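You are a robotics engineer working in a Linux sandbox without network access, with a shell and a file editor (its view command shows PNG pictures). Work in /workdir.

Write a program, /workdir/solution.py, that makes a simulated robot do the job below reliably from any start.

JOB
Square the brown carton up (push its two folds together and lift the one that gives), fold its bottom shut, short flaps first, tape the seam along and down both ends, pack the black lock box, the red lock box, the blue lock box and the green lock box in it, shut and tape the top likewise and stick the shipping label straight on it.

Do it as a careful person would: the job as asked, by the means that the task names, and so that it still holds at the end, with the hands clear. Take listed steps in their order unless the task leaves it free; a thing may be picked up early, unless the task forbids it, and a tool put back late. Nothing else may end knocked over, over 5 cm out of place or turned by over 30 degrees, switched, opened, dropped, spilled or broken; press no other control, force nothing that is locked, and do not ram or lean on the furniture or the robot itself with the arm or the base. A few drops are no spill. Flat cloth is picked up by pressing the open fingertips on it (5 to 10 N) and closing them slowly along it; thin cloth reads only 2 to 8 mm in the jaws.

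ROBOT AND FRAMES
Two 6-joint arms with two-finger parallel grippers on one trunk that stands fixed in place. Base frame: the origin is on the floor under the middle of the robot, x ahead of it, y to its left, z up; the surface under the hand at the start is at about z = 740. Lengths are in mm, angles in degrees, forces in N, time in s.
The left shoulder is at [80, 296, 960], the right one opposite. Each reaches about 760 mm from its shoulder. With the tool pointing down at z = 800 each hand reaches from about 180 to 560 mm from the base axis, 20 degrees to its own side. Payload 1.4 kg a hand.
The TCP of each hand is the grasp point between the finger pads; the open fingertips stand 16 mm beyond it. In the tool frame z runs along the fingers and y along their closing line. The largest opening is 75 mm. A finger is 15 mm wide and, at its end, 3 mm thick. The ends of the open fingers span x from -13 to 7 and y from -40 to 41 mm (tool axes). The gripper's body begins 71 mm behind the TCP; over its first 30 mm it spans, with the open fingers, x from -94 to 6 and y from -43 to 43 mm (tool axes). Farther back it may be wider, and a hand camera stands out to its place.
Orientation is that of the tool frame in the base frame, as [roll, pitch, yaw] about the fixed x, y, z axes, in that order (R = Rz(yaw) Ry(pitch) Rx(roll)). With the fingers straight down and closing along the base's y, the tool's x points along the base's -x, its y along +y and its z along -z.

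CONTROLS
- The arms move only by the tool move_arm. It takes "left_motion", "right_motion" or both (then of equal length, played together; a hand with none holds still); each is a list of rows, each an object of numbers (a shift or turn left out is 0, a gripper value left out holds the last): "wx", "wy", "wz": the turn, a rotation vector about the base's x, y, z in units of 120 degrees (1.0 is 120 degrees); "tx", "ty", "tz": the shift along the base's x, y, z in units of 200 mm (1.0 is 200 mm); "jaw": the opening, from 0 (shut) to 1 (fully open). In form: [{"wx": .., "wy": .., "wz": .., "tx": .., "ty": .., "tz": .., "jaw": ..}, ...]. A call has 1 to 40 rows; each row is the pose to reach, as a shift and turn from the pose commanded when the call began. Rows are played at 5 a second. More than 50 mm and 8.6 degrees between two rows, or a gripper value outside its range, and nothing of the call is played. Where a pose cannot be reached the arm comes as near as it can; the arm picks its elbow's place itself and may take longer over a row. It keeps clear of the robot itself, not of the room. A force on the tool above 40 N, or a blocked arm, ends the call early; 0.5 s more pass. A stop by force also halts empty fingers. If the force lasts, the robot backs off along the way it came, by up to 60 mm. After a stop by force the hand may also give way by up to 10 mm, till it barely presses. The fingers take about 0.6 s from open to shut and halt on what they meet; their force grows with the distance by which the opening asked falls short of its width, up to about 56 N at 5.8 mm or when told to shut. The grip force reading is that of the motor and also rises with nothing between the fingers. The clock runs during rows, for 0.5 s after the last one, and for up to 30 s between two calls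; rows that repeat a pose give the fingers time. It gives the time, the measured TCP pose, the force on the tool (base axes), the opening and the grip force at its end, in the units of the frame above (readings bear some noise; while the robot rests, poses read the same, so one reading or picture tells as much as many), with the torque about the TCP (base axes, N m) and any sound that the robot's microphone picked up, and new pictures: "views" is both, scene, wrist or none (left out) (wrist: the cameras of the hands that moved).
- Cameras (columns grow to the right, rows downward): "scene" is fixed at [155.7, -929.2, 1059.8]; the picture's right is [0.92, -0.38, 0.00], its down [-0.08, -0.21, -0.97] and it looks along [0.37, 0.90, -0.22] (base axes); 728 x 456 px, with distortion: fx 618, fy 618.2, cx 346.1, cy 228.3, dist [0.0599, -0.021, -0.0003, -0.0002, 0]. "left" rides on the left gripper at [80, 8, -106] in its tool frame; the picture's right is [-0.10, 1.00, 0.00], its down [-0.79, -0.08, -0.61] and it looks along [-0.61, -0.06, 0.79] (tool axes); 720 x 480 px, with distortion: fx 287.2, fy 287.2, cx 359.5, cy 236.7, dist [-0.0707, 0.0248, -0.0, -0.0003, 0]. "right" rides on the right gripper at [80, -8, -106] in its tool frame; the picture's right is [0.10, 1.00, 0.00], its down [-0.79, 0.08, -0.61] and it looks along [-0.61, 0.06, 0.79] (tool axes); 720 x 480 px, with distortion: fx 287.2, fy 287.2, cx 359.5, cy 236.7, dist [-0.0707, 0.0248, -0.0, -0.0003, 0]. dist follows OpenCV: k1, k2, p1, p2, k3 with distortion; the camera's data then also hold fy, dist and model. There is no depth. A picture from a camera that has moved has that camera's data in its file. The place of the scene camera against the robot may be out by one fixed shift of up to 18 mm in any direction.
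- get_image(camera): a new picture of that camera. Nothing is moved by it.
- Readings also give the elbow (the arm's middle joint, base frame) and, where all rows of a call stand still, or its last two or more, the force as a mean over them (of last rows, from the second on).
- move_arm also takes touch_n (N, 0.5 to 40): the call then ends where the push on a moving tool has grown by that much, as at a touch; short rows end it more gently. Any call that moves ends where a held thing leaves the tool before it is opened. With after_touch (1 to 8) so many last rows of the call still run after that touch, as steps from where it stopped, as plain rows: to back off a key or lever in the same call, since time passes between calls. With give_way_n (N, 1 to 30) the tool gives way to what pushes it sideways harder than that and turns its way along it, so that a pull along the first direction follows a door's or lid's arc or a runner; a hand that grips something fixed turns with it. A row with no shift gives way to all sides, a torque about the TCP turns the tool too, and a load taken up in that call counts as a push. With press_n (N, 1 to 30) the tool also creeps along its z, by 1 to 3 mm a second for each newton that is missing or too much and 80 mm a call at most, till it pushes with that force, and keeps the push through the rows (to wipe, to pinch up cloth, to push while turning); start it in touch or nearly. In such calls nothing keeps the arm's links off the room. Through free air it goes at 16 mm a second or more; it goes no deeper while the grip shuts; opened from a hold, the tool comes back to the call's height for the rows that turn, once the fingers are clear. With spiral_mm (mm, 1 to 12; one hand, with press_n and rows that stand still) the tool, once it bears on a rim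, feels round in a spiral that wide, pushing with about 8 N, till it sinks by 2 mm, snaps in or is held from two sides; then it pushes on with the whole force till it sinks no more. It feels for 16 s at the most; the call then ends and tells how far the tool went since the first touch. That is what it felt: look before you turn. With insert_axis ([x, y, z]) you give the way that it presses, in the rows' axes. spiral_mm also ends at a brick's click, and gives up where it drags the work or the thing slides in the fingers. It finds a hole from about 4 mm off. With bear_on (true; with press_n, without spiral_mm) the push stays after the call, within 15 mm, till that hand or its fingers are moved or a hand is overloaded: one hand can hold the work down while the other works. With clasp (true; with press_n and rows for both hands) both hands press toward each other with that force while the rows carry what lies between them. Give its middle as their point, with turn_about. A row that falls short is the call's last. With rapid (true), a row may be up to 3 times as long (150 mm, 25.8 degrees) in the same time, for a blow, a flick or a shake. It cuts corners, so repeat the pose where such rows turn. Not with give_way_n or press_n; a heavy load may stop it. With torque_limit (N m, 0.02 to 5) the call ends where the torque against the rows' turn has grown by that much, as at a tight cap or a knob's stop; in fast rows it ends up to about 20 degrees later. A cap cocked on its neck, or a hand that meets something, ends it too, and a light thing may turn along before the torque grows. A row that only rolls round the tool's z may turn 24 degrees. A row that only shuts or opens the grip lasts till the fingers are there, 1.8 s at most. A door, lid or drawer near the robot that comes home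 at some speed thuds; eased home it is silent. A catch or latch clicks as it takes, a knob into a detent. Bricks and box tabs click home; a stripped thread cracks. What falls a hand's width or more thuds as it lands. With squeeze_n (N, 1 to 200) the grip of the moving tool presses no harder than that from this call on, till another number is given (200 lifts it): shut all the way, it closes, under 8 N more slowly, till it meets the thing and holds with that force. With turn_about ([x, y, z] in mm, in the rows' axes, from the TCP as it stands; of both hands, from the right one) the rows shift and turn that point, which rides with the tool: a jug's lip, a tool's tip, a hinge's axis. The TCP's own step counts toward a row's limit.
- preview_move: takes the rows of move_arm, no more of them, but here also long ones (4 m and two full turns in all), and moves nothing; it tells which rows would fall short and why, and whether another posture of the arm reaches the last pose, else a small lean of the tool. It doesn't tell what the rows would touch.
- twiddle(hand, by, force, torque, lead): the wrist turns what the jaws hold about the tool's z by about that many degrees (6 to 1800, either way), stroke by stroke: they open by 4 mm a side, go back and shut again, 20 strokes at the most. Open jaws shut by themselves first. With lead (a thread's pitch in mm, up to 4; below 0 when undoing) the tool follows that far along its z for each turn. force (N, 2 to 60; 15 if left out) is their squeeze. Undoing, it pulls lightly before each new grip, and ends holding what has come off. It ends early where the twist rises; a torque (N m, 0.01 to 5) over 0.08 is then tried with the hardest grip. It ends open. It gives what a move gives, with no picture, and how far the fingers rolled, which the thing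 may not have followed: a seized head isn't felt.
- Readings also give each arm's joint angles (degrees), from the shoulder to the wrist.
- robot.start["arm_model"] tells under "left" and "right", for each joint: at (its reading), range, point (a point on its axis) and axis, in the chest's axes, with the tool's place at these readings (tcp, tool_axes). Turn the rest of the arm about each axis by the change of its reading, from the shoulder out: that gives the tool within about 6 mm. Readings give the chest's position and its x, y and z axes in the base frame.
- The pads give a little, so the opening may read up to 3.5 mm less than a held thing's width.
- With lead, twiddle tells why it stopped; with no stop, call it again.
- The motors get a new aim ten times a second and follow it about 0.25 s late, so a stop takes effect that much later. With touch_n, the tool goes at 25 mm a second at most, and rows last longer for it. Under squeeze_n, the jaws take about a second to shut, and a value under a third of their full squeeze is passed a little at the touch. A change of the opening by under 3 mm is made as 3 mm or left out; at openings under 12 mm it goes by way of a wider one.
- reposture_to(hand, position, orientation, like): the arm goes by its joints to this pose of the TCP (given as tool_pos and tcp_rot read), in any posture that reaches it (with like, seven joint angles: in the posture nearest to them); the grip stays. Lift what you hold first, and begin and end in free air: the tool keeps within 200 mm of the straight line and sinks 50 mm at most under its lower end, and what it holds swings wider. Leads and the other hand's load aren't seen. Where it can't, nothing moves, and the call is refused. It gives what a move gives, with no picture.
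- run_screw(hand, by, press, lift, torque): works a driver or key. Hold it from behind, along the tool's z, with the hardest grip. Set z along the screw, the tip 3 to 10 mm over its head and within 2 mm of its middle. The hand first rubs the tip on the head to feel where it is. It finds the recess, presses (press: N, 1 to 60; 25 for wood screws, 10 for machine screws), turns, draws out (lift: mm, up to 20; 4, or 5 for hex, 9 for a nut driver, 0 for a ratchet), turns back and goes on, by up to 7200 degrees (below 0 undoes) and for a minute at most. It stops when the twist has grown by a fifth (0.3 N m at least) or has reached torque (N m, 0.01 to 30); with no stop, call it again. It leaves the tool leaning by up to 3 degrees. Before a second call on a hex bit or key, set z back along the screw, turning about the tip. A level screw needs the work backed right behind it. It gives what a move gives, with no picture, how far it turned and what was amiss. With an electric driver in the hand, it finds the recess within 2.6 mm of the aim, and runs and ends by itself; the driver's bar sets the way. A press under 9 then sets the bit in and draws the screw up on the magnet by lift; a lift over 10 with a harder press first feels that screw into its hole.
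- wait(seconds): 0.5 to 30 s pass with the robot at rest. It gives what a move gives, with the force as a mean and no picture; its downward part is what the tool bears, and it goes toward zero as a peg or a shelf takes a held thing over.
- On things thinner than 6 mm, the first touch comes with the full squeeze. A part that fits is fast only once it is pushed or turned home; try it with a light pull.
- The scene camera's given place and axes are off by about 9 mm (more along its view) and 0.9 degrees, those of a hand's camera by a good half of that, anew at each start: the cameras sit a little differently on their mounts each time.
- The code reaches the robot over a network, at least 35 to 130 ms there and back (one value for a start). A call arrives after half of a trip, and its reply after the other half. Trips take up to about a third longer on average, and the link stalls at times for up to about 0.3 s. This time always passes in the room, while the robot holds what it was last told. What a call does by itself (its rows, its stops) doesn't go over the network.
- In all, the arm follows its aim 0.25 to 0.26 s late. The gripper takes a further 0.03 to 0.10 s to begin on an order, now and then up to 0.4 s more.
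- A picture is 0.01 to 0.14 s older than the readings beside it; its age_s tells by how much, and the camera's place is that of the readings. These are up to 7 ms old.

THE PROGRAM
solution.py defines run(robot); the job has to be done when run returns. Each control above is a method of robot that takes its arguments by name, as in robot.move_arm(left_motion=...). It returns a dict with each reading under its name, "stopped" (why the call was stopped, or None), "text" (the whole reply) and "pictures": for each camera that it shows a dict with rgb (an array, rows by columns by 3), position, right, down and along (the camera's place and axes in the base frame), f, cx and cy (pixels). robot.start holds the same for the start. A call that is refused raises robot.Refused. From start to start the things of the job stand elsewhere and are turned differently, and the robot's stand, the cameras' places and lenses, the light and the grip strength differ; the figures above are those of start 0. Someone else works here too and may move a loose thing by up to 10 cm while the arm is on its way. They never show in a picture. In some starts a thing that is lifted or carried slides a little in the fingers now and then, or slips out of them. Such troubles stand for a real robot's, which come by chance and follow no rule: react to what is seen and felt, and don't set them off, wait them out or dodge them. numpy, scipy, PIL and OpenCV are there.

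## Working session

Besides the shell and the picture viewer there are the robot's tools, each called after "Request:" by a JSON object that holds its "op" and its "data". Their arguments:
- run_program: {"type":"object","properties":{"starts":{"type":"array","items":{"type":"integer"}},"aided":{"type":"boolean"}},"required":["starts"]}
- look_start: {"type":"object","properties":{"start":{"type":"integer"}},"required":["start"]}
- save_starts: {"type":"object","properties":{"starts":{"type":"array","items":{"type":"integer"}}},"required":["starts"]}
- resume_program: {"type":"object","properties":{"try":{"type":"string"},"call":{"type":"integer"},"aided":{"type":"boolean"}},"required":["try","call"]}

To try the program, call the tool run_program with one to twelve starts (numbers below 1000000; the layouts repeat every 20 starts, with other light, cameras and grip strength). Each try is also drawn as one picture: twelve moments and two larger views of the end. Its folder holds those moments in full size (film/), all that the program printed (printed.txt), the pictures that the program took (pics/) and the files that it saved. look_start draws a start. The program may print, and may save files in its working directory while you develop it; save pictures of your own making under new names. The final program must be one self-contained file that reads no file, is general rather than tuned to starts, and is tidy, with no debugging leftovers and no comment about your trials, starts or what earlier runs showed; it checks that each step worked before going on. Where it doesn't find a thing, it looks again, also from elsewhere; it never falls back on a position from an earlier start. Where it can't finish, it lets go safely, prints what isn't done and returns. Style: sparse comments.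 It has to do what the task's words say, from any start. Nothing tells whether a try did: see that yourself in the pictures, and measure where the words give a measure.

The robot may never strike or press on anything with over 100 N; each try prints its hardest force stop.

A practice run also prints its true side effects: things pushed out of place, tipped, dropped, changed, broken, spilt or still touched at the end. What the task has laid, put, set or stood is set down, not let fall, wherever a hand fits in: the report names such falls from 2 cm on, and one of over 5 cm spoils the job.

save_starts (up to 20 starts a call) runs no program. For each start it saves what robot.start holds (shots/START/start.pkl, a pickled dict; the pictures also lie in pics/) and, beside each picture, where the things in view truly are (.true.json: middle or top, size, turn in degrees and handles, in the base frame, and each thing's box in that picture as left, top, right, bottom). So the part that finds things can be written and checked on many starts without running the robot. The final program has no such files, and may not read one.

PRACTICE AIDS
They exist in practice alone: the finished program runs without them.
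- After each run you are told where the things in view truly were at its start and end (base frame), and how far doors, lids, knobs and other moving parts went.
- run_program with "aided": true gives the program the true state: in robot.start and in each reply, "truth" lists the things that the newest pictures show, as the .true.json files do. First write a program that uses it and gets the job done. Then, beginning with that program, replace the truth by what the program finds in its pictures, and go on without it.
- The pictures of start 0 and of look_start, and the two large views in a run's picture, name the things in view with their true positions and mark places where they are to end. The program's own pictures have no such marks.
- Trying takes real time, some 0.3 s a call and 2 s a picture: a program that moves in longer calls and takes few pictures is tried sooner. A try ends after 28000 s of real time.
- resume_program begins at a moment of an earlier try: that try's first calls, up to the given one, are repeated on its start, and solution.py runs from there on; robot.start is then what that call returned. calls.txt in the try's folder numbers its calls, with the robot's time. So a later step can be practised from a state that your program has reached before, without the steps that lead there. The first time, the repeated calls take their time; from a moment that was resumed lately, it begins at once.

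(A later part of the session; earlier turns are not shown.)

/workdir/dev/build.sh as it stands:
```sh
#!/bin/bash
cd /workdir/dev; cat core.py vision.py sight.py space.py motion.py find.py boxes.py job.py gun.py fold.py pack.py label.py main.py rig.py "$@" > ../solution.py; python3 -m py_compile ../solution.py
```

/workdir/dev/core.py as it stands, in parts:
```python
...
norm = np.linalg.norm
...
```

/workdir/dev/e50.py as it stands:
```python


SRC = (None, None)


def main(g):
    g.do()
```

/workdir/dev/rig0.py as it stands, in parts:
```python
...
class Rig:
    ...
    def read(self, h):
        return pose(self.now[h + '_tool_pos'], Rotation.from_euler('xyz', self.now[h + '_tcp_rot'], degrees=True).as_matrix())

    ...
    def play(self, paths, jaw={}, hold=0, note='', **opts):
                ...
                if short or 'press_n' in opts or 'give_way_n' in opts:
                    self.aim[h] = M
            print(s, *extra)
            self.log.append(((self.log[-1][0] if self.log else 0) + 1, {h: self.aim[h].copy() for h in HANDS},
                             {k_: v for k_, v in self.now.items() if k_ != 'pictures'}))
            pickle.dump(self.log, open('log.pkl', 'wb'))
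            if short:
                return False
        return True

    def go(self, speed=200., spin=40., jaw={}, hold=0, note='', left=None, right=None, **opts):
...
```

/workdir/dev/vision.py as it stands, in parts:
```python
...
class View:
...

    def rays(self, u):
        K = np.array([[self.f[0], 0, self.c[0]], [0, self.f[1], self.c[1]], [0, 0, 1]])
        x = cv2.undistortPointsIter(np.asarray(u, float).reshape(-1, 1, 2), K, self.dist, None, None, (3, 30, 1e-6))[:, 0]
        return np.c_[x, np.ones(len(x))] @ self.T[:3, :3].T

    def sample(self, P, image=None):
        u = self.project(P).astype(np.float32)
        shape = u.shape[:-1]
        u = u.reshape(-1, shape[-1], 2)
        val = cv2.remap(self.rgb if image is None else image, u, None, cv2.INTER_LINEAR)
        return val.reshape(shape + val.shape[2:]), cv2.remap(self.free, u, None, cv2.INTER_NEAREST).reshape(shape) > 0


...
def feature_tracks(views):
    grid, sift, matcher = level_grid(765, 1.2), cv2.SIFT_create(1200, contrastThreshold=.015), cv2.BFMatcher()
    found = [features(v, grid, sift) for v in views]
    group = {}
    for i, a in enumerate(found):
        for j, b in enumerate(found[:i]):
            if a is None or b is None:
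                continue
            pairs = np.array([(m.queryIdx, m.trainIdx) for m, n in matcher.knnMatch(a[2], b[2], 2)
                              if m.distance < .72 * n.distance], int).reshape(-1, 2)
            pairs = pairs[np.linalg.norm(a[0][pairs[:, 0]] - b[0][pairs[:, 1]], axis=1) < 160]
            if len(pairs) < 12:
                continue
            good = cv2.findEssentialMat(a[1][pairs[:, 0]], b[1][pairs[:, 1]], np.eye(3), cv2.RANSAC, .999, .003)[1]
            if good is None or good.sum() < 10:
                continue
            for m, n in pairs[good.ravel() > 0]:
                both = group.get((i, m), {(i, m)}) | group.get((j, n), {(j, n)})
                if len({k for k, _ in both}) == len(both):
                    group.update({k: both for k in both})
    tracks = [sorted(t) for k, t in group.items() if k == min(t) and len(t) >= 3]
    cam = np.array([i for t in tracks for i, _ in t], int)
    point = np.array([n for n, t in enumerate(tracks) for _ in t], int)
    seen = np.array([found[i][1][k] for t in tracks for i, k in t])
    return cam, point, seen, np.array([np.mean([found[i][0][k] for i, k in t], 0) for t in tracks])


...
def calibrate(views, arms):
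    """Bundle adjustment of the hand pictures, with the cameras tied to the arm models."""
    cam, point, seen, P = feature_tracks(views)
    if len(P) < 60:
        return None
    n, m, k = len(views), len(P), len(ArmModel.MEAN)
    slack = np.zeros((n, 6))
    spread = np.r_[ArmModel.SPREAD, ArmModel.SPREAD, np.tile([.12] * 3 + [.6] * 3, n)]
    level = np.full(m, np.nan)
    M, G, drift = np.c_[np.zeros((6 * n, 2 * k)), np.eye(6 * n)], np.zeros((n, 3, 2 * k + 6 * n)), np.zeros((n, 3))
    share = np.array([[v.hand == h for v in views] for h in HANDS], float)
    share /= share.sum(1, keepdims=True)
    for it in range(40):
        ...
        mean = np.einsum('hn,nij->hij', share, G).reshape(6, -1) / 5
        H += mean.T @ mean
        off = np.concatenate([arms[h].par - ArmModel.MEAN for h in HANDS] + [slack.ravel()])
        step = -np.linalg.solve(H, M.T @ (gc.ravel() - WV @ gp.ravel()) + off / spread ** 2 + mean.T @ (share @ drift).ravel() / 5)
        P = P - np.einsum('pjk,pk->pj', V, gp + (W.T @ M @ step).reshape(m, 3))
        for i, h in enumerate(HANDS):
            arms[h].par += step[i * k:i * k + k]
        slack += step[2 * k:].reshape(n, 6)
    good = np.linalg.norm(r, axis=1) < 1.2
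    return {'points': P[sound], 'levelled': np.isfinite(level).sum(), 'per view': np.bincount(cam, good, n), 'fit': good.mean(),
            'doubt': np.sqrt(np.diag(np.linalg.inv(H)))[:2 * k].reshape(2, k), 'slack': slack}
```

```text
truly, at the start (base frame, mm): brown carton middle [377.0, -212.0, 742.0], turned -144.0 degrees; black lock box middle [431.0, 20.0, 758.0], turned 5.0 degrees; brown carton inside top [354.0, -181.0, 818.0], turned -144.0 degrees; red lock box middle [532.0, 108.0, 758.0], turned -102.0 degrees; blue lock box middle [521.0, -86.0, 758.0], turned -52.0 degrees; green lock box middle [702.0, 43.0, 758.0], turned 33.0 degrees; shipping label middle [709.0, -85.0, 815.0], turned -144.0 degrees; brown carton back wall middle [256.0, -301.0, 751.0], turned to 178.0 degrees (shut 90.0, open 0.0); brown carton left wall middle [405.0, -192.0, 748.0], turned to 2.0 degrees (shut 90.0, open 0.0); brown carton back bottom flap middle [207.0, -234.0, 751.0], turned to 0.0 degrees (shut 90.0, open 0.0); brown carton front bottom flap middle [327.0, -145.0, 742.0], turned to 0.0 degrees (shut 90.0, open 0.0); brown carton left bottom flap middle [358.0, -127.0, 748.0], turned to 0.0 degrees (shut 90.0, open 0.0); brown carton back top flap middle [306.0, -369.0, 751.0], turned to 0.0 degrees (shut 90.0, open 0.0); brown carton front top flap middle [427.0, -280.0, 742.0], turned to 0.0 degrees (shut 90.0, open 0.0); brown carton left top flap middle [453.0, -256.0, 748.0], turned to 0.0 degrees (shut 90.0, open 0.0); carton leaflet middle [544.0, -434.0, 873.0], turned -153.0 degrees
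truly, at the end (base frame, mm): brown carton middle [458.0, -52.0, 787.0], turned -55.0 degrees; black lock box middle [179.0, -177.0, 758.0], turned -76.0 degrees; brown carton inside top [395.0, -96.0, 748.0], turned -55.0 degrees; red lock box middle [627.0, -212.0, 758.0], turned -160.0 degrees; blue lock box middle [573.0, 241.0, 758.0], turned 0.0 degrees; green lock box middle [702.0, 43.0, 758.0], turned 33.0 degrees; shipping label middle [709.0, -85.0, 815.0], turned -144.0 degrees; brown carton back top flap middle [333.0, -140.0, 871.0], turned to 1.2 degrees (shut 90.0, open 0.0); brown carton right top flap middle [458.0, -188.0, 867.0], turned to 1.1 degrees (shut 90.0, open 0.0); brown carton back wall middle [332.0, -141.0, 787.0], turned to 90.5 degrees (shut 90.0, open 0.0); blue tape gun middle [123.0, -538.0, 769.0], turned -14.0 degrees; brown carton right wall middle [459.0, -188.0, 787.0], turned to 89.5 degrees (shut 90.0, open 0.0); brown carton back bottom flap middle [363.0, -119.0, 742.0], turned to 90.2 degrees (shut 90.0, open 0.0); brown carton left top flap middle [339.0, -16.0, 865.0], turned to 20.8 degrees (shut 90.0, open 0.0); brown carton right bottom flap middle [437.0, -157.0, 746.0], turned to 89.9 degrees (shut 90.0, open 0.0); carton leaflet middle [544.0, -434.0, 873.0], turned -153.0 degrees
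truly, parts that move: brown carton back wall turns from 90 (shut) to 0 (open) degrees: 178 at the start, 45 to 178 on the way, 90.5 at the end; brown carton left wall turns from 90 (shut) to 0 (open) degrees: 2 at the start, 2 to 135 on the way, 89.5 at the end; brown carton back bottom flap turns from 90 (shut) to 0 (open) degrees: 0 at the start, -11.5 to 90.3 on the way, 90.2 at the end; brown carton front bottom flap turns from 90 (shut) to 0 (open) degrees: 0 at the start, -0.1 to 90.3 on the way, 90.2 at the end; brown carton left bottom flap turns from 90 (shut) to 0 (open) degrees: 0 at the start, 0 to 120.6 on the way, 89.9 at the end; brown carton back top flap turns from 90 (shut) to 0 (open) degrees: 0 at the start, 0 to 2 on the way, 1.2 at the end; brown carton front top flap turns from 90 (shut) to 0 (open) degrees: 0 at the start, -15.2 to 1.4 on the way, -0.1 at the end; brown carton left top flap turns from 90 (shut) to 0 (open) degrees: 0 at the start, 0 to 44.5 on the way, 20.8 at the end
Trouble with packing the boxes: the black box cannot be packed
Trouble with packing the boxes: the black box cannot be packed
Trouble with packing the boxes: the black box cannot be packed
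Trouble with packing the boxes: the carton has left the fingertips
Trouble with packing the boxes: the black box cannot be packed
Not done: packing the boxes, folding and taping the top, labelling, putting the tape gun back, clearing the hands

start 312: the program ran to its end; ended at 528 s after 158 calls; force stops 0; side effects: none; picture: runs/094_start312/film.png
truly, at the start (base frame, mm): brown carton middle [413.0, -37.0, 742.0], turned -66.0 degrees; black lock box middle [361.0, 239.0, 758.0], turned 33.0 degrees; brown carton inside top [377.0, -53.0, 818.0], turned -66.0 degrees; red lock box middle [391.0, 420.0, 758.0], turned 7.0 degrees; blue lock box middle [494.0, 169.0, 758.0], turned 152.0 degrees; green lock box middle [568.0, 338.0, 758.0], turned -69.0 degrees; shipping label middle [673.0, 209.0, 815.0], turned -86.0 degrees; brown carton left bottom flap middle [326.0, -37.0, 748.0], turned to 0.0 degrees (shut 90.0, open 0.0); brown carton front bottom flap middle [336.0, -70.0, 742.0], turned to 0.0 degrees (shut 90.0, open 0.0); brown carton left wall middle [399.0, -5.0, 748.0], turned to 2.0 degrees (shut 90.0, open 0.0); brown carton back bottom flap middle [396.0, -208.0, 751.0], turned to 0.0 degrees (shut 90.0, open 0.0); brown carton left top flap middle [472.0, 27.0, 748.0], turned to 0.0 degrees (shut 90.0, open 0.0); brown carton front top flap middle [490.0, -3.0, 742.0], turned to 0.0 degrees (shut 90.0, open 0.0); brown carton back wall middle [473.0, -174.0, 751.0], turned to 178.0 degrees (shut 90.0, open 0.0); brown carton right bottom flap middle [414.0, -238.0, 744.0], turned to -0.0 degrees (shut 90.0, open 0.0); brown carton right wall middle [487.0, -206.0, 744.0], turned to 2.0 degrees (shut 90.0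, open 0.0)
truly, at the end (base frame, mm): brown carton middle [393.0, 178.0, 775.0], turned -70.0 degrees; black lock box middle [337.0, 311.0, 758.0], turned 19.0 degrees; brown carton inside top [353.0, 148.0, 846.0], turned -70.0 degrees; red lock box middle [391.0, 420.0, 758.0], turned 7.0 degrees; green lock box middle [568.0, 338.0, 758.0], turned -69.0 degrees; shipping label middle [673.0, 209.0, 815.0], turned -86.0 degrees; brown carton left bottom flap middle [305.0, 182.0, 792.0], turned to -0.1 degrees (shut 90.0, open 0.0); brown carton left wall middle [380.0, 208.0, 801.0], turned to 11.7 degrees (shut 90.0, open 0.0); brown carton left top flap middle [455.0, 234.0, 810.0], turned to -0.0 degrees (shut 90.0, open 0.0); brown carton front bottom flap middle [314.0, 151.0, 767.0], turned to 0.9 degrees (shut 90.0, open 0.0); brown carton front top flap middle [472.0, 205.0, 785.0], turned to 0.9 degrees (shut 90.0, open 0.0); blue tape gun middle [487.0, -411.0, 769.0], turned -9.0 degrees; brown carton back bottom flap middle [363.0, 8.0, 770.0], turned to -0.4 degrees (shut 90.0, open 0.0); brown carton back wall middle [442.0, 36.0, 779.0], turned to 168.3 degrees (shut 90.0, open 0.0); brown carton right bottom flap middle [380.0, -20.0, 745.0], turned to 1.1 degrees (shut 90.0, open 0.0); brown carton back top flap middle [521.0, 63.0, 788.0], turned to 0.0 degrees (shut 90.0, open 0.0)
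truly, parts that move: brown carton left bottom flap turns from 90 (shut) to 0 (open) degrees: 0 at the start, -0.1 to 1.7 on the way, -0.1 at the end; brown carton front bottom flap turns from 90 (shut) to 0 (open) degrees: 0 at the start, 0 to 2.3 on the way, 0.9 at the end; brown carton left wall turns from 90 (shut) to 0 (open) degrees: 2 at the start, 2 to 46.4 on the way, 11.7 at the end; brown carton back bottom flap turns from 90 (shut) to 0 (open) degrees: 0 at the start, -0.4 to 3.7 on the way, -0.4 at the end; brown carton left top flap turns from 90 (shut) to 0 (open) degrees: 0 at the start, 0 to 0.1 on the way, -0 at the end; brown carton front top flap turns from 90 (shut) to 0 (open) degrees: 0 at the start, 0 to 0.9 on the way, 0.9 at the end; brown carton back wall turns from 90 (shut) to 0 (open) degrees: 178 at the start, 133.6 to 178 on the way, 168.3 at the end; brown carton right bottom flap turns from 90 (shut) to 0 (open) degrees: -0 at the start, -0.4 to 1.2 on the way, 1.1 at the end
Trouble with squaring the carton up: the blue box cannot be found
Trouble with squaring the carton up: the blue box cannot be found
Trouble with squaring the carton up: the blue box cannot be found
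Trouble with squaring the carton up: the blue box cannot be found
Trouble with squaring the carton up: the blue box cannot be found
Not done: squaring the carton up, standing it on end, folding and taping the bottom, turning it over, packing the boxes, folding and taping the top, labelling, putting the tape gun back, clearing the hands

start 315: the program ran to its end; ended at 1095 s after 501 calls; force stops 0; side effects: none; picture: runs/094_start315/film.png
truly, at the start (base frame, mm): brown carton middle [423.0, -126.0, 742.0], turned -96.0 degrees; black lock box middle [404.0, 83.0, 758.0], turned 138.0 degrees; brown carton inside top [384.0, -122.0, 818.0], turned -96.0 degrees; red lock box middle [397.0, 272.0, 758.0], turned -144.0 degrees; blue lock box middle [534.0, 112.0, 758.0], turned 136.0 degrees; green lock box middle [583.0, 235.0, 758.0], turned -87.0 degrees; shipping label middle [669.0, 205.0, 815.0], turned -83.0 degrees; brown carton left bottom flap middle [347.0, -82.0, 748.0], turned to 0.0 degrees (shut 90.0, open 0.0); brown carton front bottom flap middle [340.0, -117.0, 742.0], turned to 0.0 degrees (shut 90.0, open 0.0); brown carton left wall middle [427.0, -91.0, 748.0], turned to 2.0 degrees (shut 90.0, open 0.0); brown carton back bottom flap middle [324.0, -266.0, 751.0], turned to 0.0 degrees (shut 90.0, open 0.0); brown carton left top flap middle [506.0, -100.0, 748.0], turned to 0.0 degrees (shut 90.0, open 0.0); brown carton right bottom flap middle [324.0, -301.0, 744.0], turned to -0.0 degrees (shut 90.0, open 0.0); brown carton back wall middle [407.0, -275.0, 751.0], turned to 178.0 degrees (shut 90.0, open 0.0); brown carton front top flap middle [506.0, -135.0, 742.0], turned to 0.0 degrees (shut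 90.0, open 0.0); brown carton right wall middle [403.0, -310.0, 744.0], turned to 2.0 degrees (shut 90.0, open 0.0)
truly, at the end (base frame, mm): brown carton middle [491.0, -89.0, 787.0], turned -50.0 degrees; shipping label middle [415.0, -164.0, 835.0], turned -139.0 degrees; brown carton back top flap middle [403.0, -164.0, 833.0], turned to 90.2 degrees (shut 90.0, open 0.0); brown carton back wall middle [374.0, -188.0, 787.0], turned to 90.3 degrees (shut 90.0, open 0.0); brown carton right top flap middle [480.0, -195.0, 829.0], turned to 89.9 degrees (shut 90.0, open 0.0); brown carton left top flap middle [385.0, -82.0, 829.0], turned to 89.9 degrees (shut 90.0, open 0.0); brown carton back bottom flap middle [403.0, -164.0, 742.0], turned to 90.0 degrees (shut 90.0, open 0.0); brown carton front top flap middle [462.0, -113.0, 833.0], turned to 90.2 degrees (shut 90.0, open 0.0); brown carton right wall middle [505.0, -224.0, 787.0], turned to 89.7 degrees (shut 90.0, open 0.0); brown carton left wall middle [360.0, -53.0, 787.0], turned to 89.7 degrees (shut 90.0, open 0.0); blue tape gun middle [520.0, -542.0, 769.0], turned 15.0 degrees
truly, parts that move: brown carton left bottom flap turns from 90 (shut) to 0 (open) degrees: 0 at the start, 0 to 119.9 on the way, 89.7 at the end; brown carton front bottom flap turns from 90 (shut) to 0 (open) degrees: 0 at the start, -2.1 to 90.3 on the way, 90 at the end; brown carton left wall turns from 90 (shut) to 0 (open) degrees: 2 at the start, 2 to 91.7 on the way, 89.7 at the end; brown carton back bottom flap turns from 90 (shut) to 0 (open) degrees: 0 at the start, -14 to 90.3 on the way, 90 at the end; brown carton left top flap turns from 90 (shut) to 0 (open) degrees: 0 at the start, 0 to 118.6 on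 the way, 89.9 at the end; brown carton right bottom flap turns from 90 (shut) to 0 (open) degrees: -0 at the start, -0 to 120.7 on the way, 89.7 at the end; brown carton back wall turns from 90 (shut) to 0 (open) degrees: 178 at the start, 45.1 to 178 on the way, 90.3 at the end; brown carton front top flap turns from 90 (shut) to 0 (open) degrees: 0 at the start, -15.8 to 90.3 on the way, 90.2 at the end
Trouble with packing the boxes: stopped in row 7 (left hand): the held thing left the tool; the commanded pose is now the measured one

start 316: the program ran to its end; ended at 1047 s after 483 calls; force stops 0; side effects: none; picture: runs/094_start316/film.png
truly, at the start (base frame, mm): brown carton middle [283.0, -119.0, 742.0], turned -82.0 degrees; black lock box middle [450.0, 105.0, 758.0], turned -17.0 degrees; brown carton inside top [244.0, -125.0, 818.0], turned -82.0 degrees; red lock box middle [338.0, 258.0, 758.0], turned 2.0 degrees; blue lock box middle [576.0, -11.0, 758.0], turned -156.0 degrees; green lock box middle [289.0, 87.0, 758.0], turned -9.0 degrees; shipping label middle [461.0, 264.0, 815.0], turned -117.0 degrees; brown carton left top flap middle [358.0, -74.0, 748.0], turned to 0.0 degrees (shut 90.0, open 0.0); brown carton left wall middle [279.0, -85.0, 748.0], turned to 2.0 degrees (shut 90.0, open 0.0); brown carton front top flap middle [366.0, -108.0, 742.0], turned to 0.0 degrees (shut 90.0, open 0.0); brown carton left bottom flap middle [199.0, -95.0, 748.0], turned to 0.0 degrees (shut 90.0, open 0.0); brown carton front bottom flap middle [200.0, -131.0, 742.0], turned to 0.0 degrees (shut 90.0, open 0.0); brown carton back top flap middle [386.0, -257.0, 751.0], turned to 0.0 degrees (shut 90.0,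 open 0.0); brown carton back wall middle [303.0, -268.0, 751.0], turned to 178.0 degrees (shut 90.0, open 0.0); brown carton back bottom flap middle [220.0, -279.0, 751.0], turned to 0.0 degrees (shut 90.0, open 0.0); brown carton right wall middle [308.0, -303.0, 744.0], turned to 2.0 degrees (shut 90.0, open 0.0)
truly, at the end (base frame, mm): brown carton middle [479.0, -97.0, 787.0], turned -50.0 degrees; shipping label middle [404.0, -172.0, 835.0], turned -138.0 degrees; brown carton back top flap middle [391.0, -173.0, 833.0], turned to 90.2 degrees (shut 90.0, open 0.0); brown carton back wall middle [362.0, -198.0, 787.0], turned to 90.4 degrees (shut 90.0, open 0.0); blue tape gun middle [380.0, -460.0, 769.0], turned 15.0 degrees; brown carton right top flap middle [468.0, -204.0, 829.0], turned to 89.9 degrees (shut 90.0, open 0.0); brown carton left top flap middle [373.0, -91.0, 829.0], turned to 89.9 degrees (shut 90.0, open 0.0); brown carton back bottom flap middle [391.0, -173.0, 742.0], turned to 90.0 degrees (shut 90.0, open 0.0); brown carton front top flap middle [450.0, -122.0, 833.0], turned to 90.2 degrees (shut 90.0, open 0.0); brown carton right wall middle [493.0, -233.0, 787.0], turned to 89.6 degrees (shut 90.0, open 0.0); label feeder middle [484.0, 253.0, 777.0], turned -117.0 degrees; brown carton left wall middle [348.0, -62.0, 787.0], turned to 89.6 degrees (shut 90.0, open 0.0)
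truly, parts that move: brown carton left top flap turns from 90 (shut) to 0 (open) degrees: 0 at the start, 0 to 117.7 on the way, 89.9 at the end; brown carton left wall turns from 90 (shut) to 0 (open) degrees: 2 at the start, 2 to 135 on the way, 89.6 at the end; brown carton front top flap turns from 90 (shut) to 0 (open) degrees: 0 at the start, -15.9 to 90.3 on the way, 90.2 at the end; brown carton left bottom flap turns from 90 (shut) to 0 (open) degrees: 0 at the start, 0 to 119.3 on the way, 89.7 at the end; brown carton front bottom flap turns from 90 (shut) to 0 (open) degrees: 0 at the start, -0.1 to 90.3 on the way, 90 at the end; brown carton back top flap turns from 90 (shut) to 0 (open) degrees: 0 at the start, -1.2 to 90.3 on the way, 90.2 at the end; brown carton back wall turns from 90 (shut) to 0 (open) degrees: 178 at the start, 45 to 178 on the way, 90.4 at the end; brown carton back bottom flap turns from 90 (shut) to 0 (open) degrees: 0 at the start, -14.5 to 90.3 on the way, 90 at the end

start 317: the program ran to its end; ended at 1013 s after 478 calls; force stops 0; side effects: none; picture: runs/094_start317/film.png
truly, at the start (base frame, mm): brown carton middle [409.0, -91.0, 742.0], turned -93.0 degrees; black lock box middle [443.0, 103.0, 758.0], turned 25.0 degrees; brown carton inside top [370.0, -89.0, 818.0], turned -93.0 degrees; red lock box middle [301.0, 187.0, 758.0], turned 164.0 degrees; blue lock box middle [656.0, -24.0, 758.0], turned -93.0 degrees; green lock box middle [470.0, 205.0, 758.0], turned -12.0 degrees; shipping label middle [640.0, 121.0, 815.0], turned -82.0 degrees; brown carton left bottom flap middle [331.0, -52.0, 748.0], turned to 0.0 degrees (shut 90.0, open 0.0); brown carton front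 bottom flap middle [325.0, -87.0, 742.0], turned to 0.0 degrees (shut 90.0, open 0.0); brown carton back bottom flap middle [317.0, -236.0, 751.0], turned to 0.0 degrees (shut 90.0, open 0.0); brown carton left wall middle [411.0, -56.0, 748.0], turned to 2.0 degrees (shut 90.0, open 0.0); brown carton right bottom flap middle [319.0, -272.0, 744.0], turned to -0.0 degrees (shut 90.0, open 0.0); brown carton back wall middle [401.0, -241.0, 751.0], turned to 178.0 degrees (shut 90.0, open 0.0); brown carton left top flap middle [491.0, -61.0, 748.0], turned to 0.0 degrees (shut 90.0, open 0.0); brown carton right wall middle [399.0, -276.0, 744.0], turned to 2.0 degrees (shut 90.0, open 0.0); brown carton front top flap middle [493.0, -96.0, 742.0], turned to 0.0 degrees (shut 90.0, open 0.0)
truly, at the end (base frame, mm): brown carton middle [478.0, -98.0, 787.0], turned -52.0 degrees; shipping label middle [402.0, -173.0, 835.0], turned -141.0 degrees; brown carton back top flap middle [388.0, -171.0, 833.0], turned to 90.2 degrees (shut 90.0, open 0.0); brown carton back wall middle [358.0, -194.0, 787.0], turned to 90.6 degrees (shut 90.0, open 0.0); brown carton right top flap middle [464.0, -204.0, 829.0], turned to 89.9 degrees (shut 90.0, open 0.0); brown carton left top flap middle [373.0, -88.0, 829.0], turned to 89.9 degrees (shut 90.0, open 0.0); brown carton back bottom flap middle [388.0, -171.0, 742.0], turned to 90.0 degrees (shut 90.0, open 0.0); brown carton right wall middle [487.0, -234.0, 787.0], turned to 89.4 degrees (shut 90.0, open 0.0); brown carton front top flap middle [448.0, -122.0, 833.0], turned to 90.2 degrees (shut 90.0, open 0.0); brown carton left wall middle [349.0, -59.0, 787.0], turned to 89.4 degrees (shut 90.0, open 0.0); blue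 tape gun middle [480.0, -466.0, 769.0], turned 10.0 degrees
truly, parts that move: brown carton left bottom flap turns from 90 (shut) to 0 (open) degrees: 0 at the start, 0 to 122.8 on the way, 89.7 at the end; brown carton front bottom flap turns from 90 (shut) to 0 (open) degrees: 0 at the start, -3.3 to 90.3 on the way, 90 at the end; brown carton back bottom flap turns from 90 (shut) to 0 (open) degrees: 0 at the start, -14 to 90.3 on the way, 90 at the end; brown carton left wall turns from 90 (shut) to 0 (open) degrees: 2 at the start, 2 to 133.6 on the way, 89.4 at the end; brown carton right bottom flap turns from 90 (shut) to 0 (open) degrees: -0 at the start, -0 to 124.5 on the way, 89.7 at the end; brown carton back wall turns from 90 (shut) to 0 (open) degrees: 178 at the start, 46.4 to 178 on the way, 90.6 at the end; brown carton left top flap turns from 90 (shut) to 0 (open) degrees: 0 at the start, 0 to 119.9 on the way, 89.9 at the end; brown carton right wall turns from 90 (shut) to 0 (open) degrees: 2 at the start, 2 to 133.6 on the way, 89.4 at the end

start 318: the program ran to its end; ended at 1032 s after 481 calls; force stops 0; side effects: none; picture: runs/094_start318/film.png
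truly, at the start (base frame, mm): brown carton middle [480.0, -115.0, 742.0], turned -90.0 degrees; black lock box middle [571.0, 267.0, 758.0], turned -100.0 degrees; brown carton inside top [440.0, -115.0, 818.0], turned -90.0 degrees; red lock box middle [352.0, 182.0, 758.0], turned 88.0 degrees; blue lock box middle [446.0, 82.0, 758.0], turned -179.0 degrees; green lock box middle [540.0, 168.0, 758.0], turned -9.0 degrees; shipping label middle [675.0, 130.0, 815.0], turned -90.0 degrees; brown carton left bottom flap middle [400.0, -80.0, 748.0], turned to 0.0 degrees (shut 90.0, open 0.0); brown carton front bottom flap middle [396.0, -115.0, 742.0], turned to 0.0 degrees (shut 90.0, open 0.0); brown carton left wall middle [480.0, -80.0, 748.0], turned to 2.0 degrees (shut 90.0, open 0.0); brown carton back bottom flap middle [396.0, -265.0, 751.0], turned to 0.0 degrees (shut 90.0, open 0.0); brown carton right bottom flap middle [400.0, -300.0, 744.0], turned to -0.0 degrees (shut 90.0, open 0.0); brown carton back wall middle [480.0, -265.0, 751.0], turned to 178.0 degrees (shut 90.0, open 0.0); brown carton left top flap middle [560.0, -80.0, 748.0], turned to 0.0 degrees (shut 90.0, open 0.0); brown carton front top flap middle [564.0, -115.0, 742.0], turned to 0.0 degrees (shut 90.0, open 0.0); brown carton right wall middle [480.0, -300.0, 744.0], turned to 2.0 degrees (shut 90.0, open 0.0)
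truly, at the end (base frame, mm): brown carton middle [487.0, -96.0, 787.0], turned -50.0 degrees; shipping label middle [412.0, -175.0, 835.0], turned -139.0 degrees; brown carton back top flap middle [399.0, -171.0, 833.0], turned to 90.2 degrees (shut 90.0, open 0.0); brown carton back wall middle [370.0, -196.0, 787.0], turned to 90.3 degrees (shut 90.0, open 0.0); brown carton right top flap middle [476.0, -203.0, 829.0], turned to 89.9 degrees (shut 90.0, open 0.0); brown carton left top flap middle [381.0, -90.0, 829.0], turned to 89.9 degrees (shut 90.0, open 0.0); brown carton back bottom flap middle [399.0, -171.0, 742.0], turned to 90.0 degrees (shut 90.0, open 0.0); brown carton front top flap middle [458.0, -121.0, 833.0], turned to 90.2 degrees (shut 90.0, open 0.0); brown carton right wall middle [500.0, -232.0, 787.0], turned to 89.7 degrees (shut 90.0, open 0.0); brown carton left wall middle [356.0, -61.0, 787.0], turned to 89.7 degrees (shut 90.0, open 0.0); blue tape gun middle [562.0, -497.0, 769.0], turned 10.0 degrees
truly, parts that move: brown carton left bottom flap turns from 90 (shut) to 0 (open) degrees: 0 at the start, 0 to 119.1 on the way, 89.7 at the end; brown carton front bottom flap turns from 90 (shut) to 0 (open) degrees: 0 at the start, -2 to 90.3 on the way, 90 at the end; brown carton left wall turns from 90 (shut) to 0 (open) degrees: 2 at the start, 2 to 135 on the way, 89.7 at the end; brown carton back bottom flap turns from 90 (shut) to 0 (open) degrees: 0 at the start, -14.6 to 90.3 on the way, 90 at the end; brown carton right bottom flap turns from 90 (shut) to 0 (open) degrees: -0 at the start, -0 to 119.8 on the way, 89.7 at the end; brown carton back wall turns from 90 (shut) to 0 (open) degrees: 178 at the start, 45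 to 178 on the way, 90.3 at the end; brown carton left top flap turns from 90 (shut) to 0 (open) degrees: 0 at the start, 0 to 119.5 on the way, 89.9 at the end; brown carton front top flap turns from 90 (shut) to 0 (open) degrees: 0 at the start, -16.2 to 90.3 on the way, 90.2 at the end
```

View /workdir/runs/094_start312/film.png

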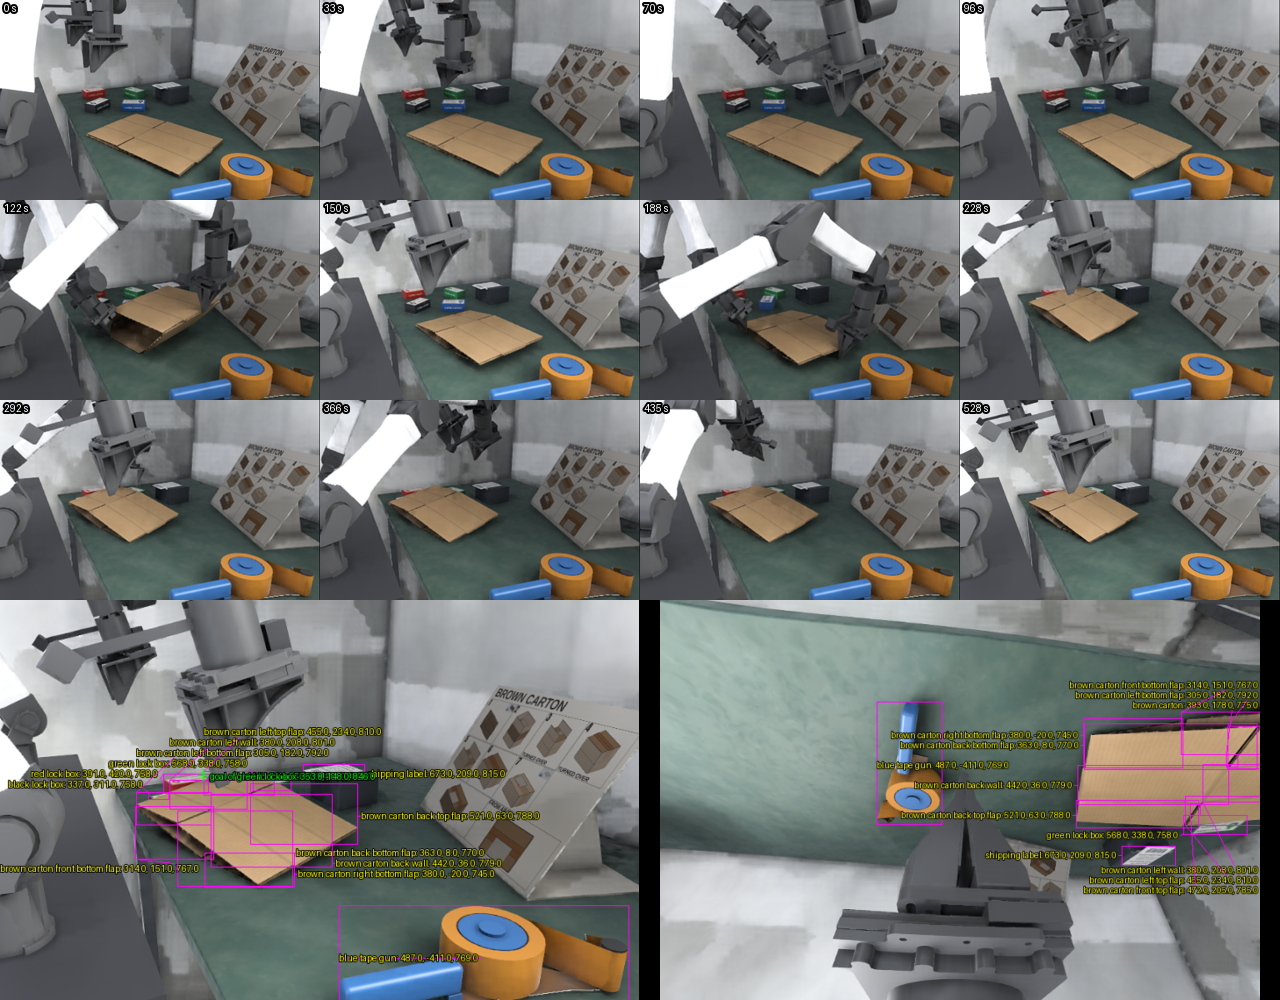

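View /workdir/runs/094_start311/film.png

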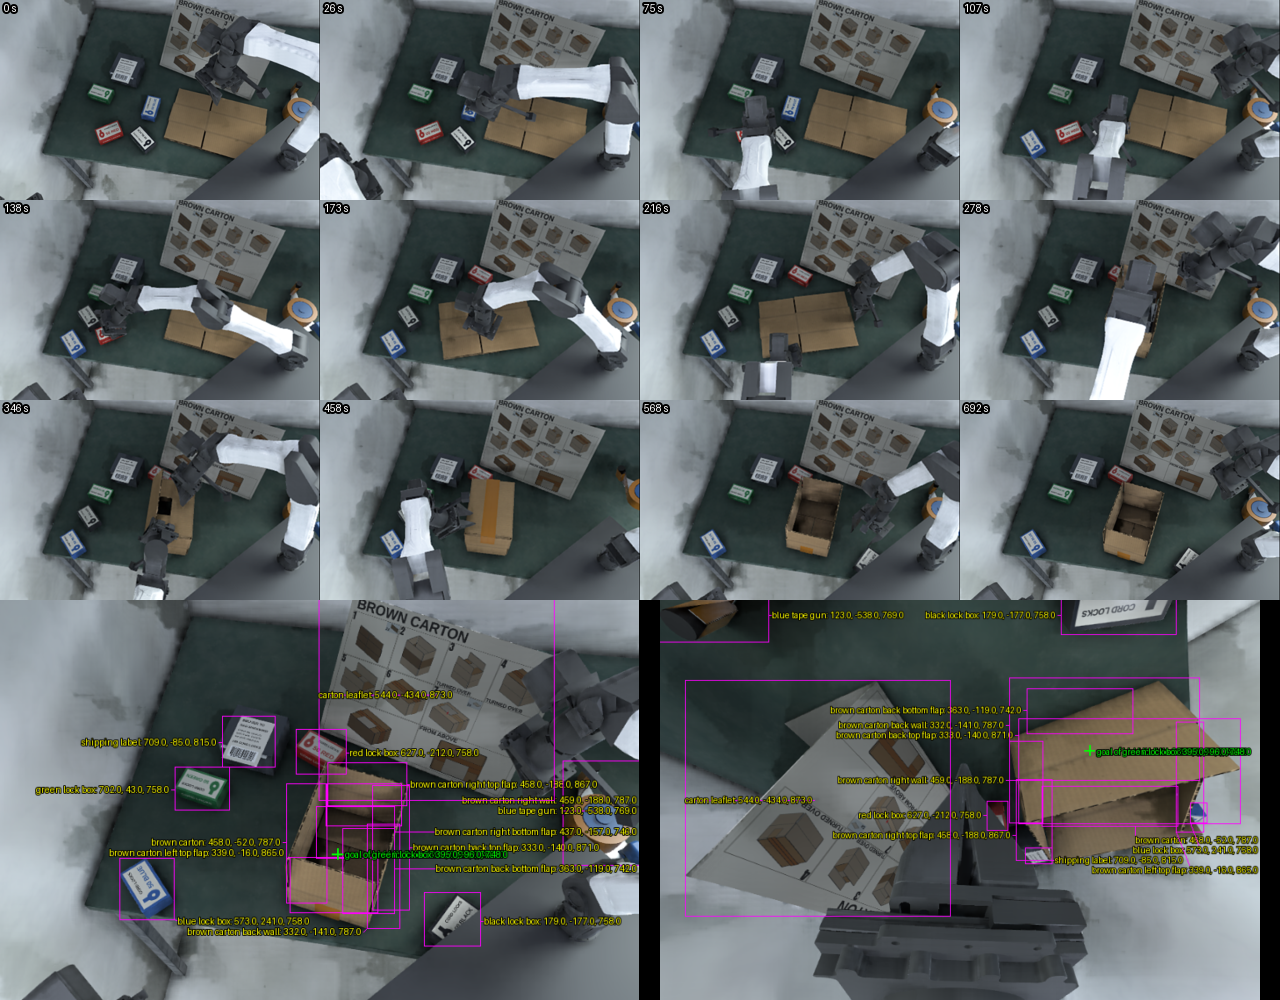

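```bash
cd /workdir; ls runs/094_start312 runs/094_start312/film; ls runs/094_start312/pics | wc -l; sed -n 15,75p runs/094_start312/calls.txt | cut -c1-140
```

```text
runs/094_start312:
calls.txt
film
film.png
pics
printed.txt
solution.py

runs/094_start312/film:
00_0s.png
01_33s.png
02_70s.png
03_96s.png
04_122s.png
05_150s.png
06_188s.png
07_228s.png
08_292s.png
09_366s.png
10_435s.png
11_528s.png
298
15 47.1 s move_arm
16 70.0 s move_arm
17 76.5 s move_arm
18 79.6 s move_arm
19 83.8 s move_arm
20 85.2 s move_arm
21 86.6 s move_arm
22 87.5 s move_arm
23 89.7 s move_arm
24 91.2 s move_arm
25 92.0 s move_arm
26 93.0 s move_arm
27 96.2 s move_arm
28 100.4 s move_arm
29 102.5 s move_arm
30 104.0 s move_arm
31 105.2 s move_arm
32 106.3 s move_arm
33 107.9 s move_arm
34 109.5 s move_arm
35 111.9 s move_arm
36 113.3 s move_arm
37 114.6 s move_arm
38 115.6 s move_arm
39 116.9 s move_arm
40 117.9 s move_arm
41 120.3 s move_arm
42 122.4 s move_arm
43 131.1 s move_arm
44 136.5 s move_arm
45 140.4 s move_arm
46 142.2 s move_arm
47 145.6 s move_arm
48 149.9 s move_arm
49 153.1 s move_arm
50 154.9 s move_arm
51 158.5 s move_arm
52 160.3 s move_arm
53 163.4 s move_arm
54 165.8 s move_arm
55 166.8 s move_arm
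56 168.2 s move_arm
57 169.9 s move_arm
58 172.8 s move_arm
59 176.5 s move_arm
60 177.9 s move_arm
61 179.2 s move_arm
62 180.2 s move_arm
63 181.9 s move_arm
64 183.3 s move_arm
65 185.7 s move_arm
66 187.2 s move_arm
67 188.4 s move_arm
68 189.5 s move_arm
69 190.7 s move_arm
70 191.7 s move_arm
71 194.3 s move_arm
72 196.3 s move_arm
73 205.0 s move_arm
74 210.4 s move_arm
75 214.3 s move_arm
```

```bash
cd /workdir/dev; python3 - <<'E'
s=open('vision.py').read()
a=s.index("    def rays(self, u):"); b=s.index("    def sample(self, P")
s=s[:a]+s[b:]
a=s.index("    good = np.linalg.norm(r, axis=1) < 1.2\n")
s=s[:a]+"    return True\n"
s=s.replace("""    if len(P) < 60:
        return None""","""    if len(P) < 60:
        return False""").replace("with the cameras tied to the arm models.","with the cameras tied to the arm models. False where they have too little in common.").replace("np.linalg.norm(","norm(")
open('vision.py','w').write(s)
E
tail -5 vision.py; ./build.sh e50.py; cat show.sh; sed -n 1,125p rig.py
```

```text
        P = P - np.einsum('pjk,pk->pj', V, gp + (W.T @ M @ step).reshape(m, 3))
        for i, h in enumerate(HANDS):
            arms[h].par += step[i * k:i * k + k]
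        slack += step[2 * k:].reshape(n, 6)
    return True
#!/bin/bash
# show.sh run first last: log lines between two call numbers
awk -v a="$2" -v b="$3" '{n=-1} /^#[0-9]+ /{n=substr($1,2)+0} /^ +(MOVED |found |box |gun |label )?[0-9]+ /{n=($1+0>0)?$1+0:$2+0} /^STEP/{n=$(NF-2)+0} n>=0{c=n} c>=a && c<=b {print}' /workdir/runs/$1/out.txt | sed -E 's/([0-9]\.[0-9][0-9])[0-9]{3,}/\1/g; s/\. / /g; s/\.\]/]/g; s/ +/ /g; s/\[ /[/g; s/ \]/]/g; s/[fblr]b=90 //g; s/ stops so far.*//; s/ t=[0-9.]+ \([0-9]+\)//' | grep -E "${G:-.}" | cut -c1-${W:-220}


import pickle, time, copy, threading, os
np.set_printoptions(precision=1, suppress=True, linewidth=200, legacy='1.25')
_out = open('out.txt', 'a', buffering=1)
_print = print
LIMIT = [1500]


def _watch():
    while time.process_time() < LIMIT[0]:
        time.sleep(5)
    _print('watchdog', flush=True)
    os._exit(3)


threading.Thread(target=_watch, daemon=True).start()


def print(*a, **k):
    _print(*a, file=_out)


class Dev:
    """Logging and resuming."""
    quiet = False

    def resume(self, src=None, cal=None):
        self.log, self.shots = [], {}
        if src and os.path.exists(f'/workdir/runs/{src}/log2.pkl'):
            self.log = [l for l in pickle.load(open(f'/workdir/runs/{src}/log2.pkl', 'rb')) if l['reply']['time'] <= self.reply['time'] + .01]
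            for h in HANDS:
                self.arms[h].__dict__.update(copy.deepcopy(self.log[-1]['arms'][h]))
            self.__dict__.update(copy.deepcopy(self.log[-1].get('memo', {})))
            self.count = self.log[-1]['n']
        elif src:
            old = [l for l in pickle.load(open(f'/workdir/runs/{src}/log.pkl', 'rb')) if l[2]['time'] <= self.reply['time'] + .01]
            self.count = old[-1][0]
            for h in HANDS:
                arm = self.arms[h]
                arm.aim = old[-1][1][h]
                arm.lead = ik(h, arm.aim)[0] - arm.q
        else:
            self.count = 0
        if cal:
            for h, p in pickle.load(open(f'/workdir/dev/{cal}.pkl', 'rb')).items():
                self.arms[h].par = p
        Body.take(self, self.reply)
        self.blocks.update(FURNITURE)
        self.__dict__.setdefault('known', {}).update({t['name']: t for t in self.reply.get('truth', [])})
        self.t0 = time.time()
        print('resumed', self.count, self.reply['time'])
        return self

    def take(self, reply):
        before = {h: self.arms[h].read for h in HANDS}
        Body.take(self, reply)
        self.count += 1
        for t in reply.get('truth', []):
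            was = self.__dict__.setdefault('known', {}).get(t['name'])
            if was and 'pivot' not in t and 'inside' not in t['name'] and norm(np.subtract(t['centre'], was['centre'])) > 9 and not any(s in t['name'] for s in (str(self.carrying), 'label' * (self.left.load is not None) or '?')):
                print('   MOVED', self.count, t['name'], np.subtract(t['centre'], was['centre']), round(wrap(t.get('yaw', 0) - was.get('yaw', 0))), t.get('tilt'))
        self.__dict__.setdefault('known', {}).update({t['name']: t for t in reply.get('truth', [])})
        extra = [k + ': ' + str(v) for k, v in reply.items() if v and not any(s in k for s in (
            'tool_pos', 'tcp_rot', 'force', 'torque', 'width', 'joint', 'elbow', 'chest', 'text', 'time', 'truth', 'pictures'))]
        s = f"#{self.count} t={reply['time']} ({time.time() - self.t0:.0f})"
        for h, a in self.arms.items():
            if apart(before[h], a.read)[0] > .25 or np.any(a.push):
                p = apply(a.now, a.point)
                s += f" | {h[0]} {p} err {p - apply(a.goal, a.point)} F {a.exerted()} w {a.width}"
        if not self.quiet or extra:
            print(s, *extra)
        memo = {k: v for k, v in self.__dict__.items() if k in getattr(self, 'MEMO', ())}
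        self.log.append({'n': self.count, 'arms': {h: copy.deepcopy(a.__dict__) for h, a in self.arms.items()}, 'memo': copy.deepcopy(memo),
                         'reply': {k: v for k, v in reply.items() if k not in ('pictures', 'text')}})
        for h in reply.get('pictures') or {}:
            if h in HANDS:
                self.shots[self.count, h] = {k: v for k, v in self.view(h).__dict__.items() if k not in ('rgb', 'free')} | {'width': self.arms[h].width}
                cv2.imwrite(f'c{self.count:03d}_{h}.png', reply['pictures'][h]['rgb'][..., 2::-1])
            else:
                cv2.imwrite(f'c{self.count:03d}_{h}.png', reply['pictures'][h]['rgb'][..., 2::-1])

    def save(self):
        pickle.dump(self.log, open('log2.pkl', 'wb'))
        pickle.dump(self.shots, open('shots.pkl', 'wb'))

    def truth(self):
        return {t['name'].replace('brown carton ', ''): t for t in self.reply.get('truth', [])}

    def carton_true(self, end='bottom'):
        T, P, Q = self.truth(), [], []
        s = 1 if end == 'bottom' else -1
        for n, t in T.items():
            w = n.split()
            if n == 'brown carton':
                P.append([-76.5, 0, 0]); Q.append(t['centre'])
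            elif 'pivot' in t and w[0] in ('front', 'back', 'left', 'right'):
                c = {'front': [-76.5, 0, 46], 'back': [76.5, 0, 46], 'left': [0, 111.5, 42], 'right': [0, -111.5, 42]}[w[0]]
                P.append([c[0], c[1], c[2] * {'wall': 0, 'bottom': 1, 'top': -1}[w[1]]]); Q.append(t['centre' if w[1] == 'wall' else 'pivot'])
        if len(P) < 3:
            return None
        P, Q = np.array(P, float) * [s, 1, s], np.array(Q, float)
        R = Rotation.align_vectors(Q - Q.mean(0), P - P.mean(0))[0].as_matrix()
        return pose(Q.mean(0) - R @ P.mean(0), R)

    def state(self, *a):
        T, K = self.truth(), self.carton_true()
        print('    ', *a, K is not None and f"K {K[:3, 3]} yaw {bearing(K[:3, 1]) - 90:.1f}" + (f" z {K[:3, 2].round(2).tolist()}" if abs(K[2, 2]) < .9995 else ''),
              *[''.join(w[0] for w in k.split()[:2]) + '=' + str(round(t['now'])) for k, t in sorted(T.items()) if 'now' in t and (abs(t['now']) > 2.5 and k not in ('back wall', 'left wall'))])


class Rig(Dev, Packer):
    MEMO = ("seam", "bias", "trim", "end", "grip", "flaps", "below", 'carton', 'blocks', 'gun', 'boxes', 'label', 'notes', 'start', 'known', 'top', 'flat', 'shear',
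            'leaflet', 'home', 'work', 'gauge', 'rest', 'todo', 'packed', 'zone', 'carrying', 'gun_used', 'stage', 'seat', 'sounds', 'labelled', 'taped')
    first, last = 0, 99

    def do(self, first=0, last=99):
        self.first, self.last, self.quiet = first, last, True
        self.taped = max(self.taped, (first > 4) + (first > 7))
        self.work_through()

    def survey(self):
        super().survey()
        self.frame()
        self.stay('left', 'right')
```

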